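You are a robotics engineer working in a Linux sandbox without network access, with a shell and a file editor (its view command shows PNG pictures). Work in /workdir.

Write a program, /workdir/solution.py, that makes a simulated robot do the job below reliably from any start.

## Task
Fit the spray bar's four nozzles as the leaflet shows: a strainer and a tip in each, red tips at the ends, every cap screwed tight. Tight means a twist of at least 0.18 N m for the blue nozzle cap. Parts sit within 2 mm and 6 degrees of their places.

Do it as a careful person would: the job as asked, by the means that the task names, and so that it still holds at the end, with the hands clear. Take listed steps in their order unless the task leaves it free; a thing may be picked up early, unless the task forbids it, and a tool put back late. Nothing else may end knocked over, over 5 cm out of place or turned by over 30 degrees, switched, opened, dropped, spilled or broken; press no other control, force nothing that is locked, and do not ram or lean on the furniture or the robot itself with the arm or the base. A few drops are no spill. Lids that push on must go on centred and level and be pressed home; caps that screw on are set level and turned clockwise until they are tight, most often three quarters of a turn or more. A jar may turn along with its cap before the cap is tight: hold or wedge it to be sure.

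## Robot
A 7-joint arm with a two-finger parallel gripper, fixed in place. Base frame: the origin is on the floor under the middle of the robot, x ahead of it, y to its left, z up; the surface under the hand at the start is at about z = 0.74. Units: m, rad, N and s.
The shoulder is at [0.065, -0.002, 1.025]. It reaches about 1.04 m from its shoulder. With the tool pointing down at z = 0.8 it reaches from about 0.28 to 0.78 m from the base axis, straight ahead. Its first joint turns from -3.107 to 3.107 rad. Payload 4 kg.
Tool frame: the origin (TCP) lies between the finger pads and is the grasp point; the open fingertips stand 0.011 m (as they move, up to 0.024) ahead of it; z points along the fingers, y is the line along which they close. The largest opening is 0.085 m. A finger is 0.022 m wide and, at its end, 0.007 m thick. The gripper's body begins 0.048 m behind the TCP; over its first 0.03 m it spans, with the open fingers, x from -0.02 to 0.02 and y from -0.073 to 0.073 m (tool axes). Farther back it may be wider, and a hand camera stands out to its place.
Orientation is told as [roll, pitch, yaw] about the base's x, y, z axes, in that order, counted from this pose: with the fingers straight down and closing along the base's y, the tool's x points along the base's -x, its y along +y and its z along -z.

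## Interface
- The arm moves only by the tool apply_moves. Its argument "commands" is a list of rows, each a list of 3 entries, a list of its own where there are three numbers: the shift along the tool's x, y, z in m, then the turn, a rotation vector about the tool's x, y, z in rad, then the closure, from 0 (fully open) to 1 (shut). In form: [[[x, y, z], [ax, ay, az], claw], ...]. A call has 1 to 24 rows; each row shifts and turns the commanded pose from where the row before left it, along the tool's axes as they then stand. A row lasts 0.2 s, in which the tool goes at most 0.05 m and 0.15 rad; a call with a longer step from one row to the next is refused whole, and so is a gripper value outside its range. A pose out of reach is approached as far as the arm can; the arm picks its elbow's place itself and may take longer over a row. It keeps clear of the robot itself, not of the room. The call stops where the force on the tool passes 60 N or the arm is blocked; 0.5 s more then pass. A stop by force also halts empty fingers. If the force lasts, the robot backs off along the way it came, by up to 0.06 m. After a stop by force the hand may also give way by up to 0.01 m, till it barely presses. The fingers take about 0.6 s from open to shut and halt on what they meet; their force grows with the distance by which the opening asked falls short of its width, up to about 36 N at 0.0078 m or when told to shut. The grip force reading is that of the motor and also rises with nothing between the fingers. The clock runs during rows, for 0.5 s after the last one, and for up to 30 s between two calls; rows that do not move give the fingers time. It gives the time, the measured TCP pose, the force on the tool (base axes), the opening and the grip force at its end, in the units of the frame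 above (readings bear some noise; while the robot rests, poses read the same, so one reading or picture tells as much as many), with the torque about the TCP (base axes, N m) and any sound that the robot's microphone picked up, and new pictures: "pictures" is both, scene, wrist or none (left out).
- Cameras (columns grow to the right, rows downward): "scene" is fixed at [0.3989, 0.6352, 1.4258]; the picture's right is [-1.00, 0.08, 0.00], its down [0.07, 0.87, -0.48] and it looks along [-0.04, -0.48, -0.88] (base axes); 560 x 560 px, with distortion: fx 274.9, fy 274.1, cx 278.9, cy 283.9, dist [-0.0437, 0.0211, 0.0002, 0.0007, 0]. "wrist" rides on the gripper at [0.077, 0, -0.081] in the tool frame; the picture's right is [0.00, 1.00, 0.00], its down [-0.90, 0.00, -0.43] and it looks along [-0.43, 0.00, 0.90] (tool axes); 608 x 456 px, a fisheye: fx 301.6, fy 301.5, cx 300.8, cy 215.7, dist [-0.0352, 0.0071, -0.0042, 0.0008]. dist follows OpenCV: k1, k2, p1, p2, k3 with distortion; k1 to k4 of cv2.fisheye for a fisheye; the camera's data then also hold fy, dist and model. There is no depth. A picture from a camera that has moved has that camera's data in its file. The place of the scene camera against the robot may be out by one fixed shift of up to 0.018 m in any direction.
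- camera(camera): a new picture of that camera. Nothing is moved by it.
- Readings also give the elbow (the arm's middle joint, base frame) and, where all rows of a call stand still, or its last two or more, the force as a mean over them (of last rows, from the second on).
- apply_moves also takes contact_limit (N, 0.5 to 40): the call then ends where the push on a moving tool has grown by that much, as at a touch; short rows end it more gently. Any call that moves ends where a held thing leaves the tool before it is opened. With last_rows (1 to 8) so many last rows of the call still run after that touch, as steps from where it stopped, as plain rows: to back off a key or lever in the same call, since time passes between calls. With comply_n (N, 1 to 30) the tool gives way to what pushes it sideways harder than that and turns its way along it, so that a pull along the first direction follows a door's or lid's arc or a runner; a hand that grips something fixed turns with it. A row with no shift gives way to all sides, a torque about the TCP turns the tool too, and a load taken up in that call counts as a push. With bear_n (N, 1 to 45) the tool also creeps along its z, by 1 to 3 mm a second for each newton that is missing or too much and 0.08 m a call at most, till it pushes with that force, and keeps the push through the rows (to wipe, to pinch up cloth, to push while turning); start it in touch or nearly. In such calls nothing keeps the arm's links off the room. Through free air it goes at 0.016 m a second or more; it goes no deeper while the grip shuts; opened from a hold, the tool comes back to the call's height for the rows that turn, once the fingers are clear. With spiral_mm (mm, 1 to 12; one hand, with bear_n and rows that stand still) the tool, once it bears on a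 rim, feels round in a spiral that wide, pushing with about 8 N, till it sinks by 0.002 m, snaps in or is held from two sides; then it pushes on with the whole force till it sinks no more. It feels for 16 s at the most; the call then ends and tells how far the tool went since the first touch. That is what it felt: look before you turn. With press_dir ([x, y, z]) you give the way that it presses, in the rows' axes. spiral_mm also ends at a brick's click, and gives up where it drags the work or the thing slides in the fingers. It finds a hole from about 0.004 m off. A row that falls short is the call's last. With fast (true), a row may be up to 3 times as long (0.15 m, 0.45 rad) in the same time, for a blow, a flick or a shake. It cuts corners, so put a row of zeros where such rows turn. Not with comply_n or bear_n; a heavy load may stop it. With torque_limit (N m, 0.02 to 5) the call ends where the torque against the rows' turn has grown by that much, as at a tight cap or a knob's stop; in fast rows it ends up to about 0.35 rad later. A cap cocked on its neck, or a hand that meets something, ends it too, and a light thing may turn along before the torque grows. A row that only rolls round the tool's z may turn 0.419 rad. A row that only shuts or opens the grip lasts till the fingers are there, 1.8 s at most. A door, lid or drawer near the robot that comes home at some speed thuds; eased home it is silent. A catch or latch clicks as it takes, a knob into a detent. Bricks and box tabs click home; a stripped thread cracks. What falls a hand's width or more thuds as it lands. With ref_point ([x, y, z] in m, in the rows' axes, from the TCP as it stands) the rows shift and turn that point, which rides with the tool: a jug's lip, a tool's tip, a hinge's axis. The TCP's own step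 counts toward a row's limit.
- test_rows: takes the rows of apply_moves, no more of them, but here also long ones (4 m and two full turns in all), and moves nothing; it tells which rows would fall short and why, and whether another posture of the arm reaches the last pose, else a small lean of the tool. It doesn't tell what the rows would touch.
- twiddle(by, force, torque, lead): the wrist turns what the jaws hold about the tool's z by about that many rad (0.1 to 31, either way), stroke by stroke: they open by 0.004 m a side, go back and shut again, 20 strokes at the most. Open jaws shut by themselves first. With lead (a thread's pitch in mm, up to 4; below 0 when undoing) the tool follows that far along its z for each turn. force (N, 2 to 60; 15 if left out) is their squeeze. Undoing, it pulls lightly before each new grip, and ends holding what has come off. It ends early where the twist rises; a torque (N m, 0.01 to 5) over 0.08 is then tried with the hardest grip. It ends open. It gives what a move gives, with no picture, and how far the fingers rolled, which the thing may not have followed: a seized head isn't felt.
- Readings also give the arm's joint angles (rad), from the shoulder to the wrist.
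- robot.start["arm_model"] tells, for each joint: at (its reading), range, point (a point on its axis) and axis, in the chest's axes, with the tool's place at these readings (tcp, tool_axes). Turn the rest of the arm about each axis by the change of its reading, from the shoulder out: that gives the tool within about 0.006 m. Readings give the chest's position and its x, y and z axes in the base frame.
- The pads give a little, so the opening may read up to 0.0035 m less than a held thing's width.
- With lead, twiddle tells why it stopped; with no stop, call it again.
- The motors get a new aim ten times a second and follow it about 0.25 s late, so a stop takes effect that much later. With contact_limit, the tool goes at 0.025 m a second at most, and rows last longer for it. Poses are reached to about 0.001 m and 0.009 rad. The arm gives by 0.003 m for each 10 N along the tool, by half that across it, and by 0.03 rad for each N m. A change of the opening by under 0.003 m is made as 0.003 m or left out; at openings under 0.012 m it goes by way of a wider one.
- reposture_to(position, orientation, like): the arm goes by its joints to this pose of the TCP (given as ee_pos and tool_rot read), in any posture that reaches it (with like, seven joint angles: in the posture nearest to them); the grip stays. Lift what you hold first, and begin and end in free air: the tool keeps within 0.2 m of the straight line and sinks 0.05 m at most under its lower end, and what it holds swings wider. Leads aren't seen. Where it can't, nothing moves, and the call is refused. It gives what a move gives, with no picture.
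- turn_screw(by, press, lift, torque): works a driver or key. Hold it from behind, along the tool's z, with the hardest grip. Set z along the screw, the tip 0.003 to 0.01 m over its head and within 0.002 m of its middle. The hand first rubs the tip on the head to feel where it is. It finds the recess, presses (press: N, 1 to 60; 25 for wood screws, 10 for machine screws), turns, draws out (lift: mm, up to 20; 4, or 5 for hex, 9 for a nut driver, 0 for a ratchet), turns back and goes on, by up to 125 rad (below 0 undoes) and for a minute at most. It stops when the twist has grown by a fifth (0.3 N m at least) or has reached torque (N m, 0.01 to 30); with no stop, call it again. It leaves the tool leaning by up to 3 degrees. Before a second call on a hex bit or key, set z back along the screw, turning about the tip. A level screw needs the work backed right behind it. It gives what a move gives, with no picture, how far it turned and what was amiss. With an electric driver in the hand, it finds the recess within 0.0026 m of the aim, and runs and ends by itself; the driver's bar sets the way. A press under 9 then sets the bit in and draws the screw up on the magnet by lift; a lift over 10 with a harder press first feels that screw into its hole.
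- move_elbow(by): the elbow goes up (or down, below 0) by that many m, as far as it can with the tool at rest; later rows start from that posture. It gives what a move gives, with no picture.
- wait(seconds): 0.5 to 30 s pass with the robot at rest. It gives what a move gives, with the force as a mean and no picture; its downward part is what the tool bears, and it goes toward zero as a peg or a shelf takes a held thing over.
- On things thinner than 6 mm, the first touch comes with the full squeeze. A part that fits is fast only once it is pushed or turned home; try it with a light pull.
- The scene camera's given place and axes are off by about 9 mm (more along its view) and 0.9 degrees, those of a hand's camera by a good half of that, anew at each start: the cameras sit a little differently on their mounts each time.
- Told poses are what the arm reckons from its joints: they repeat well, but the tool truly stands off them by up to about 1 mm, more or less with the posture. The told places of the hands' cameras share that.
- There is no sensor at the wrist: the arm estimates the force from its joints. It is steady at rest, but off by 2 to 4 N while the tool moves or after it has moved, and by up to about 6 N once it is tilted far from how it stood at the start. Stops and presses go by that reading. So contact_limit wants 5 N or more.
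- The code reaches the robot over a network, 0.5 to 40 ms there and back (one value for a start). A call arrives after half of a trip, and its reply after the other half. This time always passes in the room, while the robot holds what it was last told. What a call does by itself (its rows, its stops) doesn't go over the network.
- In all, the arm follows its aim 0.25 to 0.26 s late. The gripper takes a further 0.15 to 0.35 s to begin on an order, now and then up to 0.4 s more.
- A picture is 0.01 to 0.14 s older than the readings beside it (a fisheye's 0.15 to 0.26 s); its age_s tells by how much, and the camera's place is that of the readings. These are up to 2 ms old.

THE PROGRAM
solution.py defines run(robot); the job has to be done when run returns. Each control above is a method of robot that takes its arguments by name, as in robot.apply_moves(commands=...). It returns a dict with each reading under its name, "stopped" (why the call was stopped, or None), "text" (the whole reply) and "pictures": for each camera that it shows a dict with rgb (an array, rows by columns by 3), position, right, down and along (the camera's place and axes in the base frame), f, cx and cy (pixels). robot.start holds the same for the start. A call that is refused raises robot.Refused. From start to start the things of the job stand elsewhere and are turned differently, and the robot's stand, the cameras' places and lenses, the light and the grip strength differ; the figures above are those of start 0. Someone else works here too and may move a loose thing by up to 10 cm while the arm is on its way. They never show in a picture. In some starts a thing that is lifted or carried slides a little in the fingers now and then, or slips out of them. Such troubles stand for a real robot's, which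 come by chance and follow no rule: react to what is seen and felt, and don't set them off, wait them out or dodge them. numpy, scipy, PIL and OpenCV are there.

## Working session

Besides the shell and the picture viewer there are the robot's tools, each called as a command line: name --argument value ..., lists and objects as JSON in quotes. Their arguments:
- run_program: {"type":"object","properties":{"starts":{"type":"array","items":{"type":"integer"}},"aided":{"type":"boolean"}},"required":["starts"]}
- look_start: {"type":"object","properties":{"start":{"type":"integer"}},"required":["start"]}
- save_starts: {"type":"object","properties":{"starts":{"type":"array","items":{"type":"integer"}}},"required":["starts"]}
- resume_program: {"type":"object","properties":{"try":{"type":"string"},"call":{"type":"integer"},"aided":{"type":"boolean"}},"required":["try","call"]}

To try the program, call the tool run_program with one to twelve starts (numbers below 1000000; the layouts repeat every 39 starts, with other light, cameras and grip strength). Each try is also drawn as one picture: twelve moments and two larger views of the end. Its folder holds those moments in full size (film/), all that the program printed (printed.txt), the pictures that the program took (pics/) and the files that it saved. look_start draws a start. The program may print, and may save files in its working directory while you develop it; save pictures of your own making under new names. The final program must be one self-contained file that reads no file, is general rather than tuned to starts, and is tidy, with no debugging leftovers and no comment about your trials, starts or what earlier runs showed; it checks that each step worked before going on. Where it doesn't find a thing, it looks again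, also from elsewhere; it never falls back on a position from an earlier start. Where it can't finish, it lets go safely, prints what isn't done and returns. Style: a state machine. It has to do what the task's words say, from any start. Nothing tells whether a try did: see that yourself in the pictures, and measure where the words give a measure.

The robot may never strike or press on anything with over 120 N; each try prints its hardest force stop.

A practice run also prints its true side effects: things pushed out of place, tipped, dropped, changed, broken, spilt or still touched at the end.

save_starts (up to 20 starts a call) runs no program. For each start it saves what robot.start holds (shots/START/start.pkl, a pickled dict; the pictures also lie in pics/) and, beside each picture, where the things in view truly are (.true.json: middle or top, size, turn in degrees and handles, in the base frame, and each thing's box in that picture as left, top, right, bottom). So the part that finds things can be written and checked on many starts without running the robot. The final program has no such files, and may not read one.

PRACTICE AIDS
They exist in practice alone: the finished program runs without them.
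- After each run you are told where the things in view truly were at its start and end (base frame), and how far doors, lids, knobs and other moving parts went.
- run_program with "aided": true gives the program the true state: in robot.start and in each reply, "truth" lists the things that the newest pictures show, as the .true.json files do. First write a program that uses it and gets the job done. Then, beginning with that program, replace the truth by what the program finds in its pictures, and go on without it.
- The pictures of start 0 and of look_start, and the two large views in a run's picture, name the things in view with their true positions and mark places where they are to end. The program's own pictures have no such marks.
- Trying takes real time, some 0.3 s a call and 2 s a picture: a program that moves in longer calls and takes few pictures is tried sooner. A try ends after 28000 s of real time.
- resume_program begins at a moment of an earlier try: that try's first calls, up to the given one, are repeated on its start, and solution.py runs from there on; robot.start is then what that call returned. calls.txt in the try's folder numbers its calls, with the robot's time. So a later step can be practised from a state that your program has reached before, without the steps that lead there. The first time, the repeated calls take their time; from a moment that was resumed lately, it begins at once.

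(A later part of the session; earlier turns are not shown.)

```bash
cd /workdir; cat > dev/lay2.py <<'E'
import pickle,json,numpy as np
for s in range(39):
    T={}
    for c in ['scene','wrist']:
        for t in json.load(open(f'shots/{s}/pics/000_{c}.true.json'))['things']:
            T[(t['name'],tuple(t['centre']))]=t
    bar=[t for t in T.values() if 'grey' in t['name']][0]
    y=np.radians(bar['yaw']); R=np.array([[np.cos(y),np.sin(y)],[-np.sin(y),np.cos(y)]])
    out=[]
    for n in ['strainer','red spray','yellow','blue nozzle']:
        o=[]
        for t in T.values():
            if n in t['name']:
                p=R@(np.array(t['centre'][:2])-bar['centre'][:2])
                f=t['foot_top_z'][0]
                o.append('(%d,%d%s%s)'%(p[0]*1000,p[1]*1000,'' if abs(f-0.746)<5e-4 else ' z%d'%round(f*1000-740),'' if not t['tilt'] else ' T%d'%t['tilt']))
        out.append(n[0]+':'+''.join(o))
    rr=[np.hypot(*t['centre'][:2]) for t in T.values() if 'nozzle' in t['name'] or 'tip' in t['name']]
    print(s,' '.join(out),'r %.2f %.2f'%(min(rr),max(rr)))
E
python3 dev/lay2.py
```

```text
0 s:(-301,-77)(-329,-24)(-197,-126)(-246,-12) r:(-152,-161)(-4,-200) y:(22,-223 z0)(86,-197) b:(242,-53)(304,-73)(223,24)(312,76) r 0.41 0.82
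1 s:(-350,-32)(-341,24)(-222,-45)(-222,8) r:(-127,-95)(-24,-213 z0) y:(26,-204)(130,-204) b:(229,-61)(304,-75)(242,14)(310,16) r 0.41 0.79
2 s:(-301,-73)(-375,-87 z0)(-184,-65)(-246,-9) r:(-122,-226 z-7 T107)(-11,-153) y:(-10,-231 z-7 T107)(131,-145) b:(237,-76)(324,-99)(231,51)(299,83) r 0.36 0.76
3 s:(-273,-99)(-364,-16 z0)(-156,-86)(-246,-10) r:(-120,-150)(-82,-185) y:(4,-146)(129,-137) b:(190,-82)(328,-72)(253,17)(321,57) r 0.35 0.68
4 s:(-363,-26 z0)(-212,-13) r:(-145,-148)(-53,-198) y:(47,-218 z0)(66,-152) b:(216,-104)(359,-47 z-1 T14)(214,84)(287,70) r 0.39 0.76
5 s:(-301,-77)(-369,-5 z-6 T84)(-213,-45)(-246,-12) r:(-150,-180)(-83,-84 z-1 T107) y:(-20,-84 z-1 T107)(69,-192) b:(229,-50)(304,-72)(239,48)(306,38) r 0.45 0.77
6 s:(-279,-103)(-347,10)(-180,-91)(-221,-20) r:(-130,-188)(7,-181) y:(58,-183)(100,-213 z0) b:(237,-57)(304,-74)(262,41)(340,53) r 0.34 0.74
7 s:(-324,-74)(-322,24)(-246,-75)(-218,8) r:(-130,-128)(-79,-180) y:(40,-144)(95,-157 z-1 T107) b:(284,-65)(342,-73)(222,92)(325,-14) r 0.40 0.70
8 s:(-314,-126)(-374,-58 z-6 T84)(-173,-91)(-246,-9) r:(-107,-200)(2,-162) y:(41,-214 z0)(124,-158) b:(203,-83)(297,-57)(229,55)(308,74) r 0.37 0.73
9 s:(-327,-74)(-316,75)(-173,-67)(-246,-9) r:(-149,-166)(-48,-156) y:(43,-219 z-6 T42)(120,-119) b:(237,-75)(357,-97 z-1 T15)(229,18)(304,-4) r 0.42 0.75
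10 s:(-334,-71)(-414,1 z0)(-246,-73)(-247,-8) r:(-196,-134)(-116,-104) y:(3,-163)(55,-96) b:(238,-75)(303,-76)(237,-5)(277,88) r 0.43 0.77
11 s:(-346,-64)(-371,-26 z0)(-246,-72)(-217,0) r:(-174,-187)(-47,-83 z-2 T107) y:(50,-147)(54,-226 z0) b:(183,-73)(304,-76)(228,-8)(304,-6) r 0.38 0.70
12 s:(-348,-84)(-312,36)(-194,-85)(-246,-9) r:(-154,-130)(-33,-178) y:(21,-152)(75,-150) b:(211,-88)(299,-106)(254,-7)(311,62) r 0.42 0.81
13 s:(-301,-75)(-334,-18)(-174,-84)(-246,-9) r:(-48,-181)(-31,-120 z8) y:(13,-235 z-8 T107)(153,-226 z-8 T107) b:(196,-89)(267,-90)(249,-2)(321,24) r 0.45 0.79
14 s:(-344,-50)(-321,10)(-246,-75)(-246,-10) r:(-128,-114)(-85,-212 z0) y:(-7,-200)(134,-171) b:(196,-91)(359,-61 z-2 T14)(239,-5)(266,84) r 0.39 0.82
15 s:(-358,-120 z0)(-309,77)(-187,-85)(-246,-10) r:(-125,-111)(-27,-163) y:(29,-200)(125,-188) b:(212,-87)(352,-74 z-1 T22)(239,-5)(292,47) r 0.47 0.82
16 s:(-325,-111)(-377,-100 z0)(-161,-85)(-246,-11) r:(-142,-183)(-77,-158) y:(72,-175)(115,-143) b:(239,-74)(309,-100)(219,88)(270,44) r 0.45 0.82
17 s:(-336,-76)(-368,-36 z-7 T84)(-161,-81)(-216,-9) r:(-51,-174)(18,-175) y:(67,-190)(113,-189) b:(190,-90)(356,-57 z0 T16)(284,51)(310,-33) r 0.47 0.80
18 s:(-337,-32)(-309,84)(-246,-75)(-246,-10) r:(-133,-168)(-5,-173) y:(149,-100) b:(258,-44)(322,-77)(241,92)(276,17) r 0.41 0.74
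19 s:(-324,-77)(-309,21)(-212,-98)(-224,-26) r:(-112,-204)(6,-201) y:(73,-212 z0)(120,-135) b:(207,-91)(329,-89)(219,16)(338,23) r 0.44 0.85
20 s:(-302,-74)(-343,-50)(-195,-103)(-247,-9) r:(-69,-178)(-20,-185) y:(50,-164)(146,-202) b:(255,-71)(353,-50 z-2 T19)(217,92)(359,63 z-2 T14) r 0.44 0.79
21 s:(-323,-82)(-300,-11)(-246,-76)(-246,-11) r:(-179,-129)(-83,-191) y:(-11,-158)(46,-159) b:(220,-92)(289,-98)(193,85)(304,-4) r 0.43 0.73
22 s:(-363,-41 z0)(-313,63)(-277,-97)(-246,-9) r:(-101,-163)(0,-169) y:(28,-119 z8)(49,-156) b:(282,-72)(357,-45 z-1 T16)(246,16)(312,80) r 0.41 0.76
23 s:(-301,-74)(-316,28)(-156,-66)(-246,-9) r:(-132,-148)(-4,-212 z0) y:(70,-165)(143,-194) b:(239,-74)(304,-75)(192,82)(294,44) r 0.38 0.74
24 s:(-338,-61)(-301,-9)(-257,-100)(-221,9) r:(-49,-237 z-8 T108)(-6,-175) y:(28,-119 z8)(114,-144) b:(285,-29)(304,-102)(267,92)(321,21) r 0.29 0.71
25 s:(-323,-68)(-301,-12)(-247,-104)(-246,-12) r:(-58,-203)(5,-197) y:(28,-119 z8)(81,-189) b:(238,-73)(331,-81)(238,66)(296,86) r 0.37 0.73
26 s:(-313,-65)(-338,6)(-221,-47)(-216,18) r:(-127,-143)(-39,-199 z0) y:(-6,-136)(139,-101) b:(202,-84)(290,-67)(173,91)(265,59) r 0.42 0.77
27 s:(-301,-76)(-343,64)(-261,-99)(-217,-41) r:(-158,-128)(-57,-165) y:(43,-147)(99,-169) b:(215,-102)(324,-62)(259,-27)(299,41) r 0.40 0.72
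28 s:(-342,-53)(-349,-11)(-219,-54)(-246,-9) r:(-130,-163)(3,-193) y:(47,-169)(89,-198) b:(264,-33)(327,-102)(229,33)(282,80) r 0.49 0.84
29 s:(-380,-25 z0)(-348,53)(-228,-96)(-246,-9) r:(-76,-149)(-36,-149) y:(32,-182)(127,-117) b:(197,-80)(335,-77)(231,69)(259,-29) r 0.40 0.70
30 s:(-364,-58 z0)(-302,-9)(-247,-74)(-247,-9) r:(-106,-163)(-11,-193) y:(28,-120 z8)(87,-148) b:(219,-51)(284,-85)(236,43)(355,43 z-2 T17) r 0.40 0.78
31 s:(-368,-83 z-6 T84)(-335,0)(-193,-103)(-246,-8) r:(-97,-174)(-40,-160 z-1 T107) y:(4,-174)(39,-225 z0) b:(210,-72)(273,-91)(238,-7)(275,43) r 0.32 0.67
32 s:(-301,-72)(-320,26)(-246,-72)(-246,-8) r:(-185,-91)(-21,-166) y:(36,-154)(108,-142) b:(229,-51)(304,-77)(227,12)(337,9) r 0.43 0.74
33 s:(-391,-14 z0)(-335,47)(-247,-73)(-246,-8) r:(-66,-173)(-32,-120 z8) y:(49,-235 z-7 T107)(71,-164 z-2 T107) b:(185,-86)(281,-89)(247,89)(292,30) r 0.42 0.80
34 s:(-326,-90)(-362,13 z0)(-216,-57)(-246,-9) r:(-101,-161)(-7,-164 z-2 T107) y:(36,-177)(89,-178) b:(231,-92)(335,-86)(245,65)(332,-19) r 0.45 0.74
35 s:(-294,-122)(-366,28 z-7 T84)(-246,-73)(-246,-9) r:(-111,-178)(-39,-152) y:(8,-187)(56,-184) b:(185,-75)(292,-100)(238,-6)(256,48) r 0.41 0.71
36 s:(-335,-82)(-304,29)(-280,-99)(-246,-10) r:(-127,-130 z-2 T107)(-43,-148) y:(13,-159 z-1 T107)(81,-193) b:(252,-92)(361,-38 z-1 T13)(255,32)(291,91) r 0.44 0.77
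37 s:(-276,-109)(-316,-37)(-232,-74)(-242,-10) r:(-17,-153)(28,-186 z0) y:(45,-82 z8)(97,-167 z0) b:(241,-20)(349,14)(224,45)(323,114) r 0.42 0.79
38 s:(-328,-70)(-320,55)(-192,-80)(-219,-35) r:(-77,-168)(-62,-239 z-7 T107) y:(21,-154 z-1 T107)(124,-124) b:(283,-92)(352,-81 z-1 T20)(238,38)(306,84) r 0.30 0.76
```

View /workdir/dev/v/m_wrist1.png

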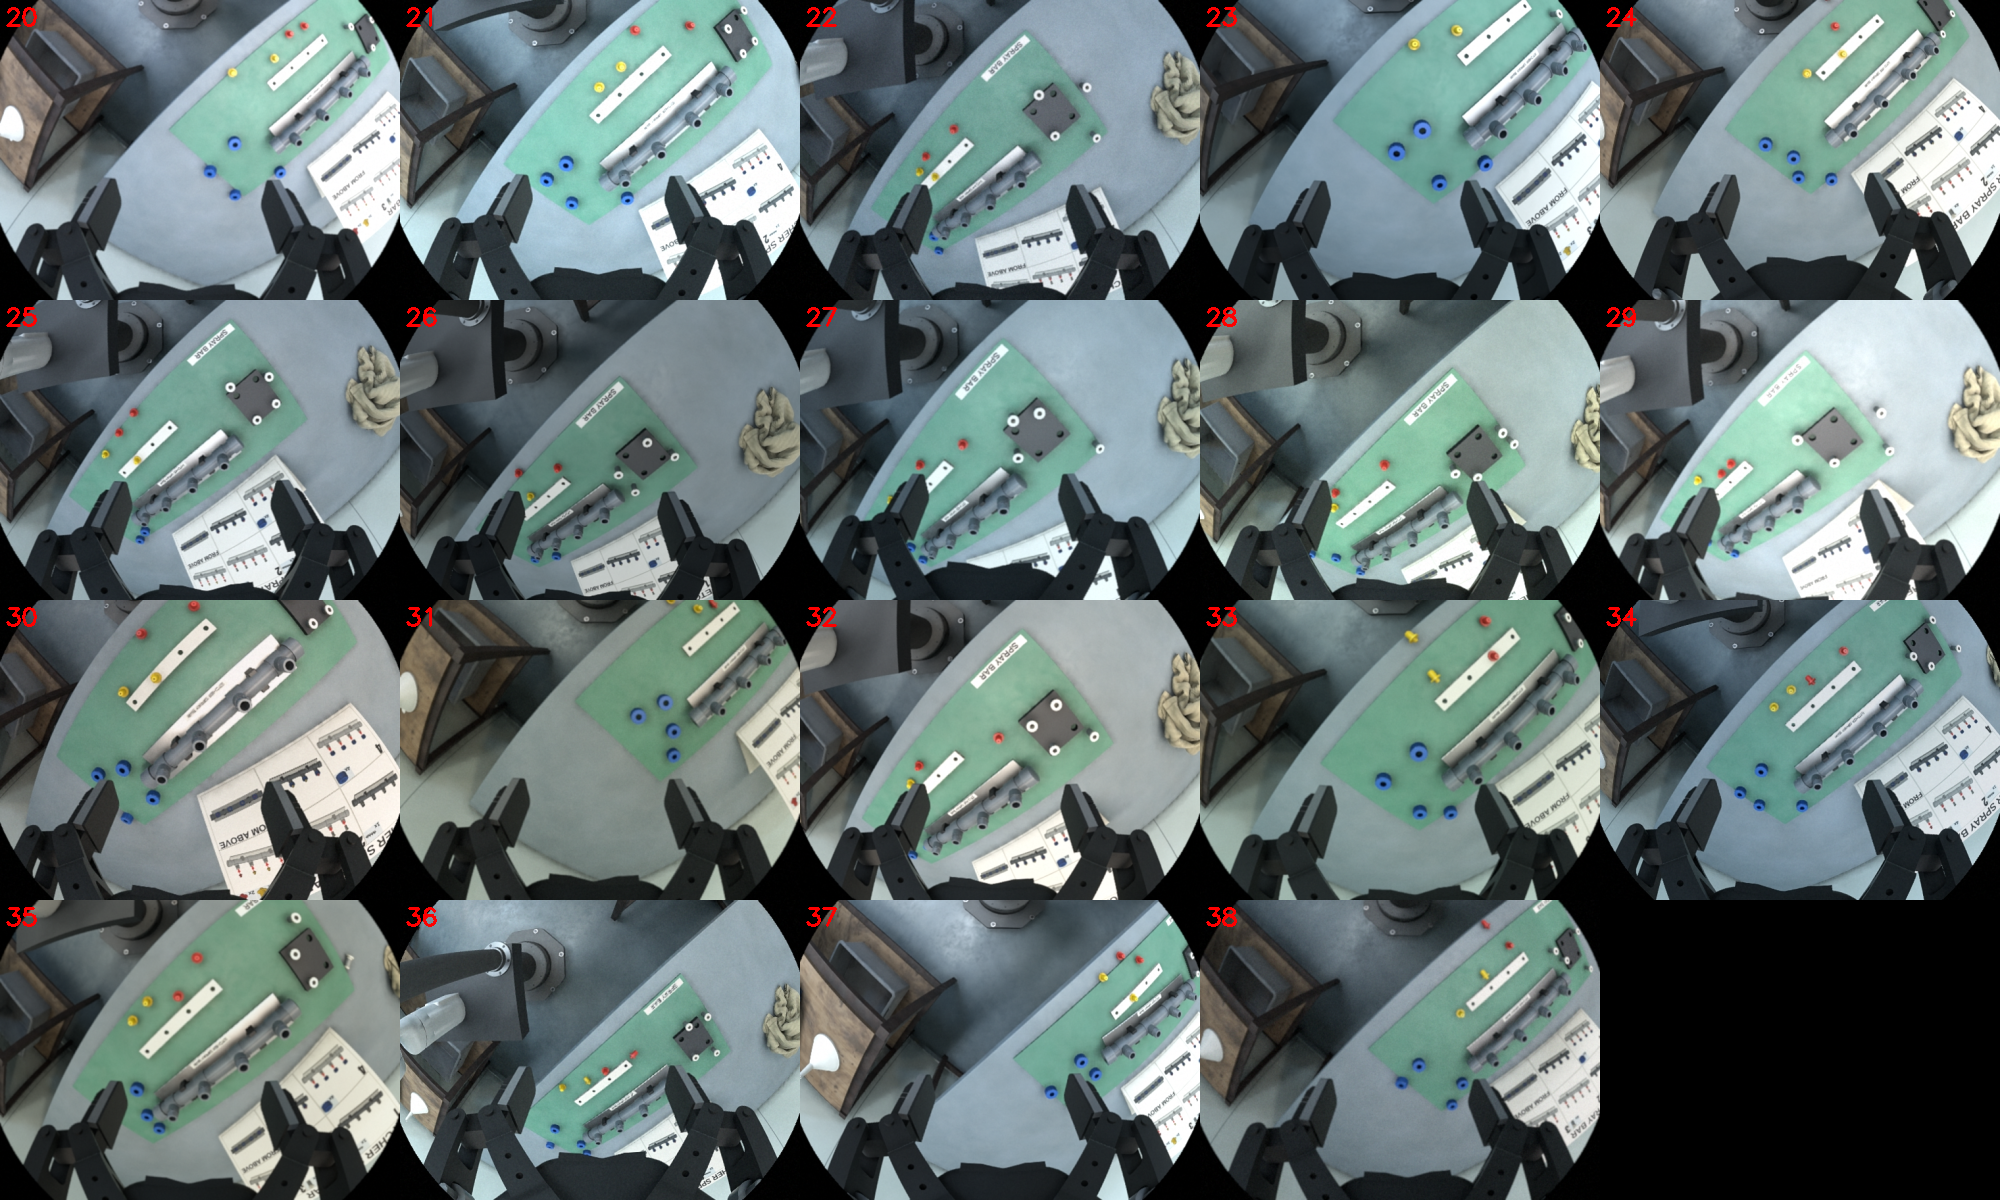

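```bash
cd /workdir; cat > dev/base.py <<'E'
import numpy as np, cv2, pickle
from scipy.spatial.transform import Rotation as Rot
R0=np.diag([-1.,1,-1])
def rpy2R(r): return Rot.from_euler('xyz',r).as_matrix()@R0
def R2rpy(R): return Rot.from_matrix(R@R0).as_euler('xyz')
def rz(a): return Rot.from_euler('z',a).as_matrix()
def ry(a): return Rot.from_euler('y',a).as_matrix()
def rx(a): return Rot.from_euler('x',a).as_matrix()
def down(yaw,pitch=0,roll=0): return rz(yaw)@ry(pitch)@rx(roll)@R0
class Arm:
    def __init__(s,robot):
        s.r=robot; s.last=robot.start; s.claw=0.; s.n=0; s.log=[]
    @property
    def p(s): return np.array(s.last['ee_pos'])
    @property
    def R(s): return rpy2R(s.last['tool_rot'])
    def rows(s,p,R,step=0.045,turn=0.14,p0=None,R0_=None):
        p0=s.p if p0 is None else p0; Ra=s.R if R0_ is None else R0_
        rv=Rot.from_matrix(Ra.T@R).as_rotvec()
        n=max(1,int(np.ceil(max(np.linalg.norm(p-p0)/step,np.linalg.norm(rv)/turn))))
        out=[]
        for i in range(n):
            Ri=Ra@Rot.from_rotvec(rv*i/n).as_matrix()
            out.append([(Ri.T@(p-p0)/n).tolist(),(rv/n).tolist(),s.claw])
        return out
    def do(s,rows,**k):
        k.setdefault('pictures','none')
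        s.last=s.r.apply_moves(commands=rows,**k); return s.last
    def go(s,p,R,step=0.045,**k):
        rows=s.rows(np.array(p,float),R,step)
        while len(rows)>24:
            s.do(rows[:24]); rows=rows[24:]
        r=s.do(rows,**k)
        print('go',np.round(p,4),'err',np.round((s.p-p)*1000,1),np.round(np.degrees(Rot.from_matrix(s.R@R.T).as_rotvec()),2),r['stopped'],'F',r['wrist_force'],'q',r['joint angles'],'t',r['clock'])
        return r
    def grip(s,c,**k):
        s.claw=c; r=s.do([[[0,0,0],[0,0,0],c]],**k); print('grip',c,r['width'],r['grasp_force']); return r
    def pic(s,name,cam='wrist'):
        r=s.r.camera(camera=cam)
        pic=r['pictures'][cam] if 'pictures' in r else r[cam]
        pickle.dump(dict(pic=pic,truth=r.get('truth'),last={k:v for k,v in s.last.items() if k not in('pictures','wrist','scene')},keys=list(r.keys())),open(name+'.pkl','wb'))
        cv2.imwrite(name+'.png',pic['rgb'][:,:,::-1])
        return r
    def camat(s,target,dist,yaw,pitch=0,**k):
        R=down(yaw,pitch); cam=np.array(target)-dist*R@np.array([-.43,0,.903])
        return s.go(cam-R@np.array([.077,0,-.081]),R,**k)
E
cat dev/base.py > solution.py; cat >> solution.py <<'E'
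def run(robot):
    a=Arm(robot)
    print(robot.start.keys())
    T=robot.start['truth']; print(T)
    bar=np.array([0.498,0.389,0.786]); y=np.radians(-45); u=np.array([np.cos(y),np.sin(y),0]); v=np.array([-np.sin(y),np.cos(y),0])
    yaw=y+np.pi/2
    a.go(bar-0.1*v+[0,0,0.25],down(yaw))
    r=a.pic('over'); print(r['text']); print(r.get('truth'))
    a.go(bar-0.05*v+[0,0,0.16],down(yaw,-0.7)); a.pic('leaf0')
    for k,du in enumerate([-0.12,0,0.12]):
        a.go(bar+0.09*v+du*u+[0,0,0.11],down(yaw,-0.75)); a.pic('leaf%d'%(k+1))
        a.go(bar+0.06*v+du*u+[0,0,0.085],down(yaw,-0.5)); a.pic('leaf%d'%(k+4))
    a.go(bar+[0,0,0.12],down(yaw))
    for k,du in enumerate([-0.12,-0.04]):
        a.go(bar+du*u+[0,0,0.065],down(yaw)); a.pic('noz%d'%k)
    a.go(bar+[0,0,0.065]+0.04*v-0.04*u,down(yaw,0.44)); a.pic('noz2')
    a.go(bar+[0,0,0.12],down(yaw))
    for n,(pu,pv) in dict(tipl=(-83,-84),tip=(-150,-180),strl=(-369,-5),str=(-213,-45),cap=(229,-50),tipy=(69,-192)).items():
        p=bar+pu*u/1000+pv*v/1000
        a.go([p[0],p[1],0.9],down(yaw))
        a.go([p[0],p[1],0.80],down(yaw)); a.pic(n+'0')
        a.go(np.array([p[0],p[1],0.80])+0.03*v,down(yaw,0.2)); a.pic(n+'1')
        a.go([p[0],p[1],0.9],down(yaw))
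E
```

```text
(no output)
```

run_program --starts '[5]' --aided true

```text
start 5: the program ran to its end; ended at 36 s after 60 calls; force stops 0; side effects: none; picture: runs/004_start5/film.png
truly, at the start (base frame, m): grey spray bar middle [0.498, 0.389, 0.786], turned -45.0 degrees; nozzle strainer middle [0.23, 0.547, 0.761], turned -45.0 degrees; red spray tip middle [0.264, 0.368, 0.757], turned 178.0 degrees; nozzle strainer middle [0.233, 0.646, 0.748], turned -163.0 degrees; yellow spray tip middle [0.424, 0.344, 0.754], turned -177.0 degrees; nozzle strainer middle [0.315, 0.508, 0.761], turned -54.0 degrees; yellow spray tip middle [0.411, 0.204, 0.757], turned -170.0 degrees; nozzle strainer middle [0.315, 0.555, 0.761], turned -45.0 degrees; red spray tip middle [0.379, 0.388, 0.754], turned 153.0 degrees; blue nozzle cap middle [0.625, 0.191, 0.755], turned 130.0 degrees; blue nozzle cap middle [0.662, 0.122, 0.755], turned -45.0 degrees; blue nozzle cap middle [0.702, 0.254, 0.755], turned -38.0 degrees; blue nozzle cap middle [0.742, 0.2, 0.755], turned -92.0 degrees; spray bar kit board middle [0.458, 0.351, 0.749], turned -45.0 degrees
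truly, at the end (base frame, m): grey spray bar middle [0.498, 0.389, 0.786], turned -45.0 degrees; nozzle strainer middle [0.23, 0.547, 0.761], turned -45.0 degrees; red spray tip middle [0.264, 0.368, 0.757], turned 178.0 degrees; nozzle strainer middle [0.233, 0.646, 0.748], turned -163.0 degrees; yellow spray tip middle [0.424, 0.344, 0.754], turned -177.0 degrees; nozzle strainer middle [0.315, 0.508, 0.761], turned -54.0 degrees; yellow spray tip middle [0.411, 0.204, 0.757], turned -170.0 degrees; nozzle strainer middle [0.315, 0.555, 0.761], turned -45.0 degrees; red spray tip middle [0.379, 0.388, 0.754], turned 153.0 degrees; blue nozzle cap middle [0.558, 0.171, 0.755], turned 127.0 degrees; blue nozzle cap middle [0.662, 0.122, 0.755], turned -45.0 degrees; blue nozzle cap middle [0.702, 0.254, 0.755], turned -38.0 degrees; blue nozzle cap middle [0.742, 0.2, 0.755], turned -92.0 degrees; spray bar kit board middle [0.458, 0.351, 0.749], turned -45.0 degrees
4, 1.426, 1.353, 2.393] t 20.2
go [0.2335 0.6464 0.9   ] err [ 308.5 -290.6  -18. ] [ 12.05 -11.7   -1.71] None F [0.9, 0.5, 0.7] q [3.058, -1.22, 1.583, 1.567, 1.412, 1.337, 2.393] t 20.9
go [0.2335 0.6464 0.8   ] err [ 308.6 -290.3   81.5] [ 12.13 -11.62  -1.69] None F [0.8, 0.4, 0.7] q [3.06, -1.222, 1.583, 1.567, 1.412, 1.337, 2.393] t 21.6
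go [0.2548 0.6676 0.8   ] err [ 287.2 -311.5   81.4] [ 19.98 -19.97  -2.24] None F [0.4, 0.6, 0.6] q [3.06, -1.22, 1.585, 1.567, 1.414, 1.337, 2.382] t 22.4
go [0.2335 0.6464 0.9   ] err [ 308.5 -290.3  -17.4] [ 12.04 -11.71  -2.21] None F [0.0, 0.4, 0.6] q [3.06, -1.218, 1.583, 1.566, 1.412, 1.337, 2.384] t 23.1
go [0.3156 0.5078 0.9   ] err [ 225.9 -150.9  -17.4] [ 12.04 -11.71  -2.21] None F [0.3, 0.7, 0.5] q [3.061, -1.218, 1.585, 1.566, 1.412, 1.337, 2.382] t 23.8
go [0.3156 0.5078 0.8   ] err [ 226.  -151.    82.7] [ 12.04 -11.71  -2.21] None F [0.5, 0.7, 0.4] q [3.061, -1.218, 1.585, 1.566, 1.412, 1.337, 2.382] t 24.5
go [0.3368 0.529  0.8   ] err [ 204.7 -172.1   82.6] [ 19.89 -20.06  -2.75] None F [0.0, 0.6, 0.2] q [3.063, -1.216, 1.587, 1.567, 1.412, 1.337, 2.372] t 25.2
go [0.3156 0.5078 0.9   ] err [ 225.  -149.9  -17.3] [ 11.99 -11.77  -2.73] None F [0.4, 0.4, 0.6] q [3.065, -1.215, 1.587, 1.567, 1.412, 1.337, 2.37] t 26.0
go [0.6246 0.1917 0.9   ] err [-1.  -1.3 -1.3] [0.61 0.2  0.09] None F [-0.3, 0.7, 0.7] q [2.932, -1.234, 1.602, 1.161, 1.239, 1.669, 2.964] t 27.5
go [0.6246 0.1917 0.8   ] err [ 0.4 -0.1 -0.1] [-0.28 -0.12 -0.08] None F [1.2, 0.3, 1.0] q [2.923, -1.365, 1.686, 1.262, 1.344, 1.529, 2.899] t 28.8
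go [0.6458 0.2129 0.8   ] err [-8.  -9.5 -0.1] [ 3.31 -3.42 -0.53] None F [0.3, -0.3, -0.6] q [3.06, -1.452, 1.571, 1.009, 1.454, 1.751, 2.986] t 29.8
go [0.6246 0.1917 0.9   ] err [ 0.5 -1.6  1. ] [-0.2  -0.2  -0.02] None F [0.2, 0.2, 0.0] q [2.946, -1.304, 1.466, 1.157, 1.368, 1.772, 2.932] t 30.9
go [0.411  0.2044 0.9   ] err [-1.  -0.   0.7] [ 0.16 -0.   -0.02] None F [0.7, 1.4, -0.2] q [2.841, -1.229, 1.333, 1.895, 1.169, 1.672, 2.269] t 32.4
go [0.411  0.2044 0.8   ] err [ 0.2  0.3 -0.6] [ 0.12  0.45 -0.02] None F [-0.9, 0.6, 0.7] q [2.852, -1.396, 1.496, 1.997, 1.375, 1.562, 2.213] t 33.7
go [0.4322 0.2257 0.8   ] err [ 0.2 -0.1  0.8] [-0.28 -0.12  0.15] None F [-0.7, 1.3, -0.1] q [3.007, -1.398, 1.569, 1.688, 1.26, 1.702, 2.368] t 34.6
go [0.411  0.2044 0.9   ] err [-0.2 -0.5 -0.3] [-0.12 -0.12  0.09] None F [-0.3, 1.0, 2.1] q [2.843, -1.227, 1.339, 1.894, 1.171, 1.672, 2.272] t 35.9
```

```bash
cd /workdir; ls runs/004_start5 runs/004_start5/*/ | head -120; grep -v "^\[{" runs/004_start5/printed.txt | cut -c1-220 | head -60; head -20 runs/004_start5/calls.txt | cut -c1-200
```

```text
runs/004_start5:
calls.txt
cap0.pkl
cap0.png
cap1.pkl
cap1.png
film
film.png
leaf0.pkl
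leaf0.png
leaf1.pkl
leaf1.png
leaf2.pkl
leaf2.png
leaf3.pkl
leaf3.png
leaf4.pkl
leaf4.png
leaf5.pkl
leaf5.png
leaf6.pkl
leaf6.png
noz0.pkl
noz0.png
noz1.pkl
noz1.png
noz2.pkl
noz2.png
over.pkl
over.png
pics
printed.txt
solution.py
str0.pkl
str0.png
str1.pkl
str1.png
strl0.pkl
strl0.png
strl1.pkl
strl1.png
tip0.pkl
tip0.png
tip1.pkl
tip1.png
tipl0.pkl
tipl0.png
tipl1.pkl
tipl1.png
tipy0.pkl
tipy0.png
tipy1.pkl
tipy1.png

runs/004_start5/film/:
00_0s.png
01_6s.png
02_6s.png
03_11s.png
04_17s.png
05_17s.png
06_22s.png
07_22s.png
08_27s.png
09_34s.png
10_34s.png
11_36s.png

runs/004_start5/pics/:
000_scene.json
000_scene.png
000_wrist.json
000_wrist.png
002_wrist.json
002_wrist.png
004_wrist.json
004_wrist.png
007_wrist.json
007_wrist.png
009_wrist.json
009_wrist.png
011_wrist.json
011_wrist.png
013_wrist.json
013_wrist.png
015_wrist.json
015_wrist.png
017_wrist.json
017_wrist.png
021_wrist.json
021_wrist.png
023_wrist.json
023_wrist.png
025_wrist.json
025_wrist.png
029_wrist.json
029_wrist.png
032_wrist.json
032_wrist.png
036_wrist.json
036_wrist.png
038_wrist.json
038_wrist.png
043_wrist.json
043_wrist.png
045_wrist.json
045_wrist.png
049_wrist.json
049_wrist.png
051_wrist.json
051_wrist.png
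056_wrist.json
056_wrist.png
058_wrist.json
058_wrist.png
063_wrist.json
063_wrist.png
065_wrist.json
065_wrist.png
dict_keys(['stopped', 'text', 'clock', 'ee_pos', 'tool_rot', 'wrist_force', 'torque', 'width', 'grasp_force', 'joint angles', 'elbow', 'chest position', 'chest axes', 'truth', 'pictures', 'arm_model'])
go [0.4273 0.3183 1.036 ] err [  3.6 -23.3  -0.8] [-0.01 -0.16 -3.58] None F [0.1, 1.0, 0.6] q [3.068, -0.782, 1.679, 1.407, 0.78, 1.611, 2.56] t 2.1
taken
go [0.4626 0.3536 0.946 ] err [-0.5 -0.   1.1] [ 0.18 -0.06 -0.24] None F [0.8, 0.7, -0.3] q [2.904, -0.656, 1.868, 2.147, 1.7, 0.576, 1.735] t 4.2
go [0.4768 0.5375 0.896 ] err [  -8.7 -121.    33.5] [-0.9   1.45 -0.08] None F [0.4, 0.0, 0.5] q [3.06, -1.063, 1.607, 2.042, 1.855, 1.075, 1.751] t 6.0
go [0.4556 0.5163 0.871 ] err [ 12.5 -99.9  58.6] [ 9.16 -8.75 -0.08] None F [0.2, -0.1, 0.4] q [3.06, -1.061, 1.607, 2.042, 1.857, 1.073, 1.751] t 6.8
go [0.5616 0.4526 0.896 ] err [-71.2 -29.3  25.9] [-0.6   1.02 -0.04] None F [0.3, -1.0, 0.7] q [3.061, -1.119, 1.613, 1.993, 1.892, 1.079, 1.803] t 7.5
go [0.5404 0.4314 0.871 ] err [-48.1  -9.   49.7] [ 9.23 -8.68 -0.01] None F [1.0, -0.3, 0.5] q [3.06, -1.147, 1.587, 1.983, 1.887, 1.108, 1.831] t 8.2
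go [0.6465 0.3678 0.896 ] err [ 0.3 -0.4 -0.8] [-0.08  0.32 -0.04] None F [-0.3, 1.2, 2.4] q [2.883, -1.285, 1.642, 1.698, 1.829, 0.899, 2.295] t 9.6
go [0.6253 0.3466 0.871 ] err [-0.4 -0.1  0.1] [ 0.39 -0.25 -0.25] None F [-0.2, 1.0, 1.0] q [2.943, -1.251, 1.662, 1.578, 1.553, 1.065, 2.48] t 10.5
go [0.498 0.389 0.906] err [ 85.2 -28.8 -23.5] [ 13.65 -13.66  -0.02] None F [0.1, 1.2, 1.9] q [3.058, -1.211, 1.641, 1.475, 1.4, 1.26, 2.522] t 11.4
go [0.4131 0.4739 0.851 ] err [ 170.1 -113.7   31.5] [ 13.56 -13.58  -0.08] None F [0.2, 1.2, 1.8] q [3.058, -1.211, 1.641, 1.473, 1.398, 1.262, 2.52] t 12.2
go [0.4697 0.4173 0.851 ] err [111.  -57.2  31.5] [ 13.43 -13.31  -0.17] None F [1.2, -0.1, 0.5] q [3.061, -1.25, 1.583, 1.475, 1.443, 1.319, 2.508] t 12.9
go [0.498  0.4456 0.851 ] err [ 82.6 -85.2  31. ] [ 31.18 -31.05  -0.08] None F [0.7, 0.1, 0.6] q [3.061, -1.251, 1.585, 1.473, 1.442, 1.321, 2.508] t 13.7
go [0.498 0.389 0.906] err [ 82.6 -28.6 -23.9] [ 13.36 -13.22  -0.06] None F [0.7, 0.1, 0.5] q [3.061, -1.25, 1.585, 1.473, 1.442, 1.321, 2.508] t 14.4
go [0.3799 0.3883 0.9   ] err [198.6 -28.5 -16.9] [ 13.22 -13.36  -0.59] None F [0.4, -0.1, 0.5] q [3.061, -1.246, 1.585, 1.482, 1.442, 1.321, 2.492] t 15.1
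go [0.3799 0.3883 0.8   ] err [197.1 -28.5  82.1] [ 13.3  -13.28  -0.57] None F [0.9, -0.5, 1.1] q [3.06, -1.246, 1.585, 1.487, 1.443, 1.319, 2.487] t 15.8
go [0.4011 0.4095 0.8   ] err [175.  -50.3  82. ] [ 21.34 -21.44  -0.69] None F [1.1, -0.1, 1.1] q [3.058, -1.246, 1.585, 1.491, 1.443, 1.319, 2.485] t 16.6
go [0.3799 0.3883 0.9   ] err [195.  -29.1 -18.1] [ 12.94 -12.91  -0.57] None F [1.6, -0.9, 1.3] q [3.063, -1.244, 1.587, 1.485, 1.436, 1.328, 2.489] t 17.3
go [0.2647 0.3678 0.9   ] err [299.9 -10.  -16.4] [ 12.48 -12.72  -1.1 ] None F [0.8, 0.2, 0.1] q [3.061, -1.232, 1.585, 1.511, 1.428, 1.333, 2.452] t 18.0
go [0.2647 0.3678 0.8   ] err [290.3 -10.5  80.6] [ 12.54 -11.93  -1.18] None F [0.9, 0.4, 0.8] q [3.06, -1.234, 1.583, 1.534, 1.421, 1.332, 2.435] t 18.7
go [0.2859 0.389  0.8   ] err [268.4 -32.5  80.4] [ 20.43 -20.25  -1.73] None F [1.1, 1.3, 0.3] q [3.058, -1.23, 1.585, 1.538, 1.422, 1.332, 2.423] t 19.4
go [0.2647 0.3678 0.9   ] err [278.3 -11.6 -18.6] [ 12.13 -11.78  -1.71] None F [1.0, -0.1, 0.7] q [3.06, -1.234, 1.567, 1.564, 1.426, 1.353, 2.393] t 20.2
go [0.2335 0.6464 0.9   ] err [ 308.5 -290.6  -18. ] [ 12.05 -11.7   -1.71] None F [0.9, 0.5, 0.7] q [3.058, -1.22, 1.583, 1.567, 1.412, 1.337, 2.393] t 20.9
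go [0.2335 0.6464 0.8   ] err [ 308.6 -290.3   81.5] [ 12.13 -11.62  -1.69] None F [0.8, 0.4, 0.7] q [3.06, -1.222, 1.583, 1.567, 1.412, 1.337, 2.393] t 21.6
go [0.2548 0.6676 0.8   ] err [ 287.2 -311.5   81.4] [ 19.98 -19.97  -2.24] None F [0.4, 0.6, 0.6] q [3.06, -1.22, 1.585, 1.567, 1.414, 1.337, 2.382] t 22.4
go [0.2335 0.6464 0.9   ] err [ 308.5 -290.3  -17.4] [ 12.04 -11.71  -2.21] None F [0.0, 0.4, 0.6] q [3.06, -1.218, 1.583, 1.566, 1.412, 1.337, 2.384] t 23.1
go [0.3156 0.5078 0.9   ] err [ 225.9 -150.9  -17.4] [ 12.04 -11.71  -2.21] None F [0.3, 0.7, 0.5] q [3.061, -1.218, 1.585, 1.566, 1.412, 1.337, 2.382] t 23.8
go [0.3156 0.5078 0.8   ] err [ 226.  -151.    82.7] [ 12.04 -11.71  -2.21] None F [0.5, 0.7, 0.4] q [3.061, -1.218, 1.585, 1.566, 1.412, 1.337, 2.382] t 24.5
go [0.3368 0.529  0.8   ] err [ 204.7 -172.1   82.6] [ 19.89 -20.06  -2.75] None F [0.0, 0.6, 0.2] q [3.063, -1.216, 1.587, 1.567, 1.412, 1.337, 2.372] t 25.2
go [0.3156 0.5078 0.9   ] err [ 225.  -149.9  -17.3] [ 11.99 -11.77  -2.73] None F [0.4, 0.4, 0.6] q [3.065, -1.215, 1.587, 1.567, 1.412, 1.337, 2.37] t 26.0
go [0.6246 0.1917 0.9   ] err [-1.  -1.3 -1.3] [0.61 0.2  0.09] None F [-0.3, 0.7, 0.7] q [2.932, -1.234, 1.602, 1.161, 1.239, 1.669, 2.964] t 27.5
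go [0.6246 0.1917 0.8   ] err [ 0.4 -0.1 -0.1] [-0.28 -0.12 -0.08] None F [1.2, 0.3, 1.0] q [2.923, -1.365, 1.686, 1.262, 1.344, 1.529, 2.899] t 28.8
go [0.6458 0.2129 0.8   ] err [-8.  -9.5 -0.1] [ 3.31 -3.42 -0.53] None F [0.3, -0.3, -0.6] q [3.06, -1.452, 1.571, 1.009, 1.454, 1.751, 2.986] t 29.8
go [0.6246 0.1917 0.9   ] err [ 0.5 -1.6  1. ] [-0.2  -0.2  -0.02] None F [0.2, 0.2, 0.0] q [2.946, -1.304, 1.466, 1.157, 1.368, 1.772, 2.932] t 30.9
go [0.411  0.2044 0.9   ] err [-1.  -0.   0.7] [ 0.16 -0.   -0.02] None F [0.7, 1.4, -0.2] q [2.841, -1.229, 1.333, 1.895, 1.169, 1.672, 2.269] t 32.4
go [0.411  0.2044 0.8   ] err [ 0.2  0.3 -0.6] [ 0.12  0.45 -0.02] None F [-0.9, 0.6, 0.7] q [2.852, -1.396, 1.496, 1.997, 1.375, 1.562, 2.213] t 33.7
go [0.4322 0.2257 0.8   ] err [ 0.2 -0.1  0.8] [-0.28 -0.12  0.15] None F [-0.7, 1.3, -0.1] q [3.007, -1.398, 1.569, 1.688, 1.26, 1.702, 2.368] t 34.6
go [0.411  0.2044 0.9   ] err [-0.2 -0.5 -0.3] [-0.12 -0.12  0.09] None F [-0.3, 1.0, 2.1] q [2.843, -1.227, 1.339, 1.894, 1.171, 1.672, 2.272] t 35.9
1 2.1 s apply_moves
2 2.1 s camera
3 4.2 s apply_moves
4 4.2 s camera
5 6.0 s apply_moves
6 6.0 s camera
7 6.8 s apply_moves
8 6.8 s camera
9 7.5 s apply_moves
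10 7.5 s camera
11 8.2 s apply_moves
12 8.2 s camera
13 9.6 s apply_moves
14 9.6 s camera
15 10.5 s apply_moves
16 10.5 s camera
17 11.4 s apply_moves
18 12.2 s apply_moves
19 12.2 s camera
20 12.9 s apply_moves
```

View /workdir/runs/004_start5/film.png

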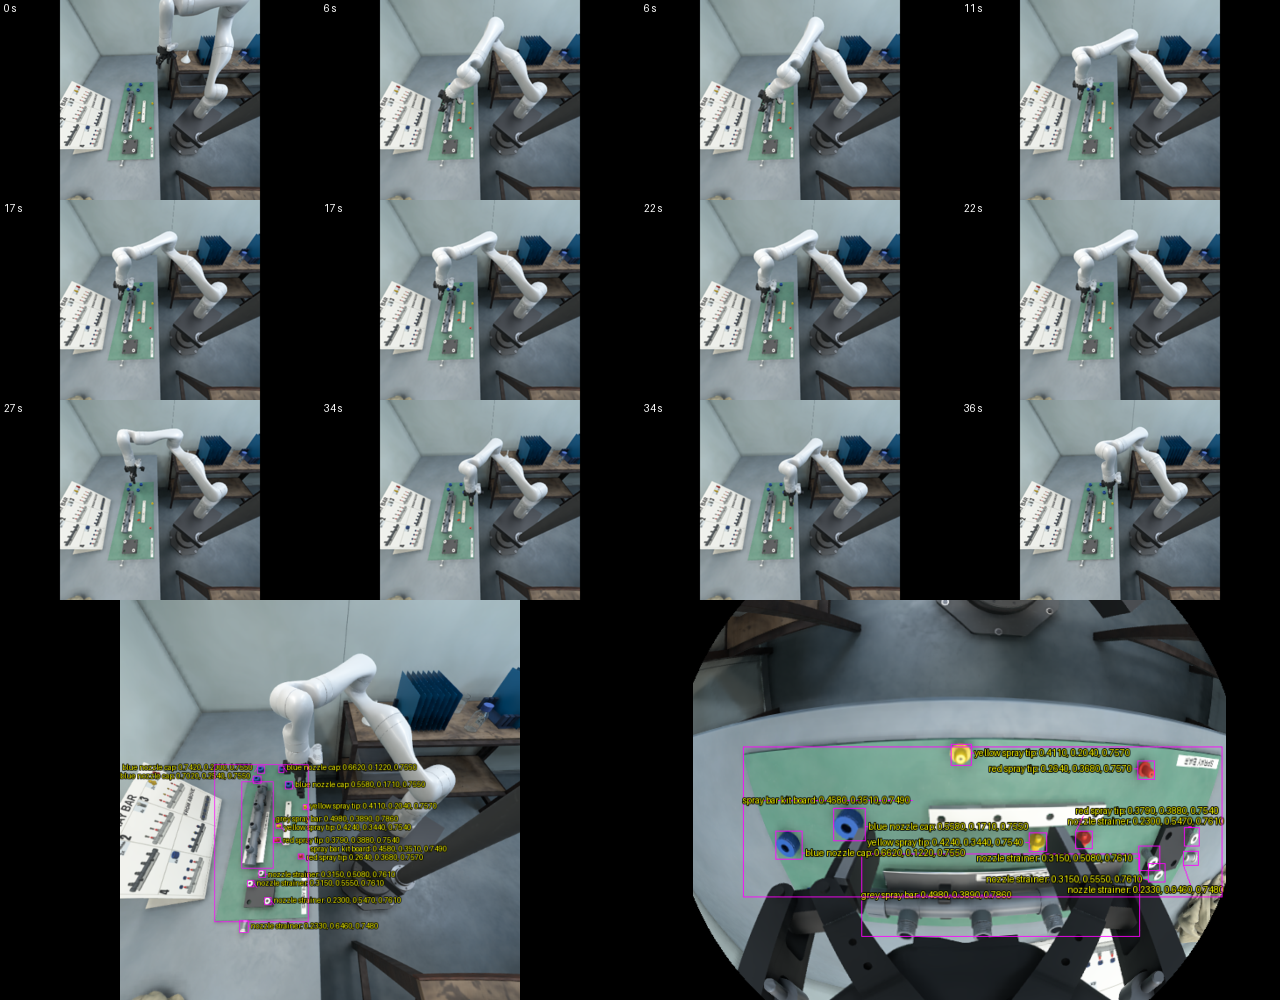

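```bash
cd /workdir; python3 -c "
import pickle
for s in range(39):
    d=pickle.load(open(f'shots/{s}/start.pkl','rb'))
    w=d['wrist']; sc=d['scene']
    print(s,d['joint angles'],d['tool_rot'],w['f'],w['cx'],w['cy'],w['rgb'].shape[:2],w['dist'][:2],'|',sc['position'],sc['f'])
"; python3 - <<'E'
import cv2,numpy as np
ims=[cv2.imread(f'/workdir/runs/004_start5/{n}.png') for n in ['leaf0','leaf3','leaf6','tipy0']]
cv2.imwrite('/workdir/dev/v/a.png',cv2.resize(np.vstack([np.hstack(ims[:2]),np.hstack(ims[2:])]),None,fx=1.5,fy=1.5,interpolation=cv2.INTER_CUBIC))
E
```

```text
Traceback (most recent call last):
  File "<string>", line 5, in <module>
    w=d['wrist']; sc=d['scene']
      ~^^^^^^^^^
KeyError: 'wrist'
```

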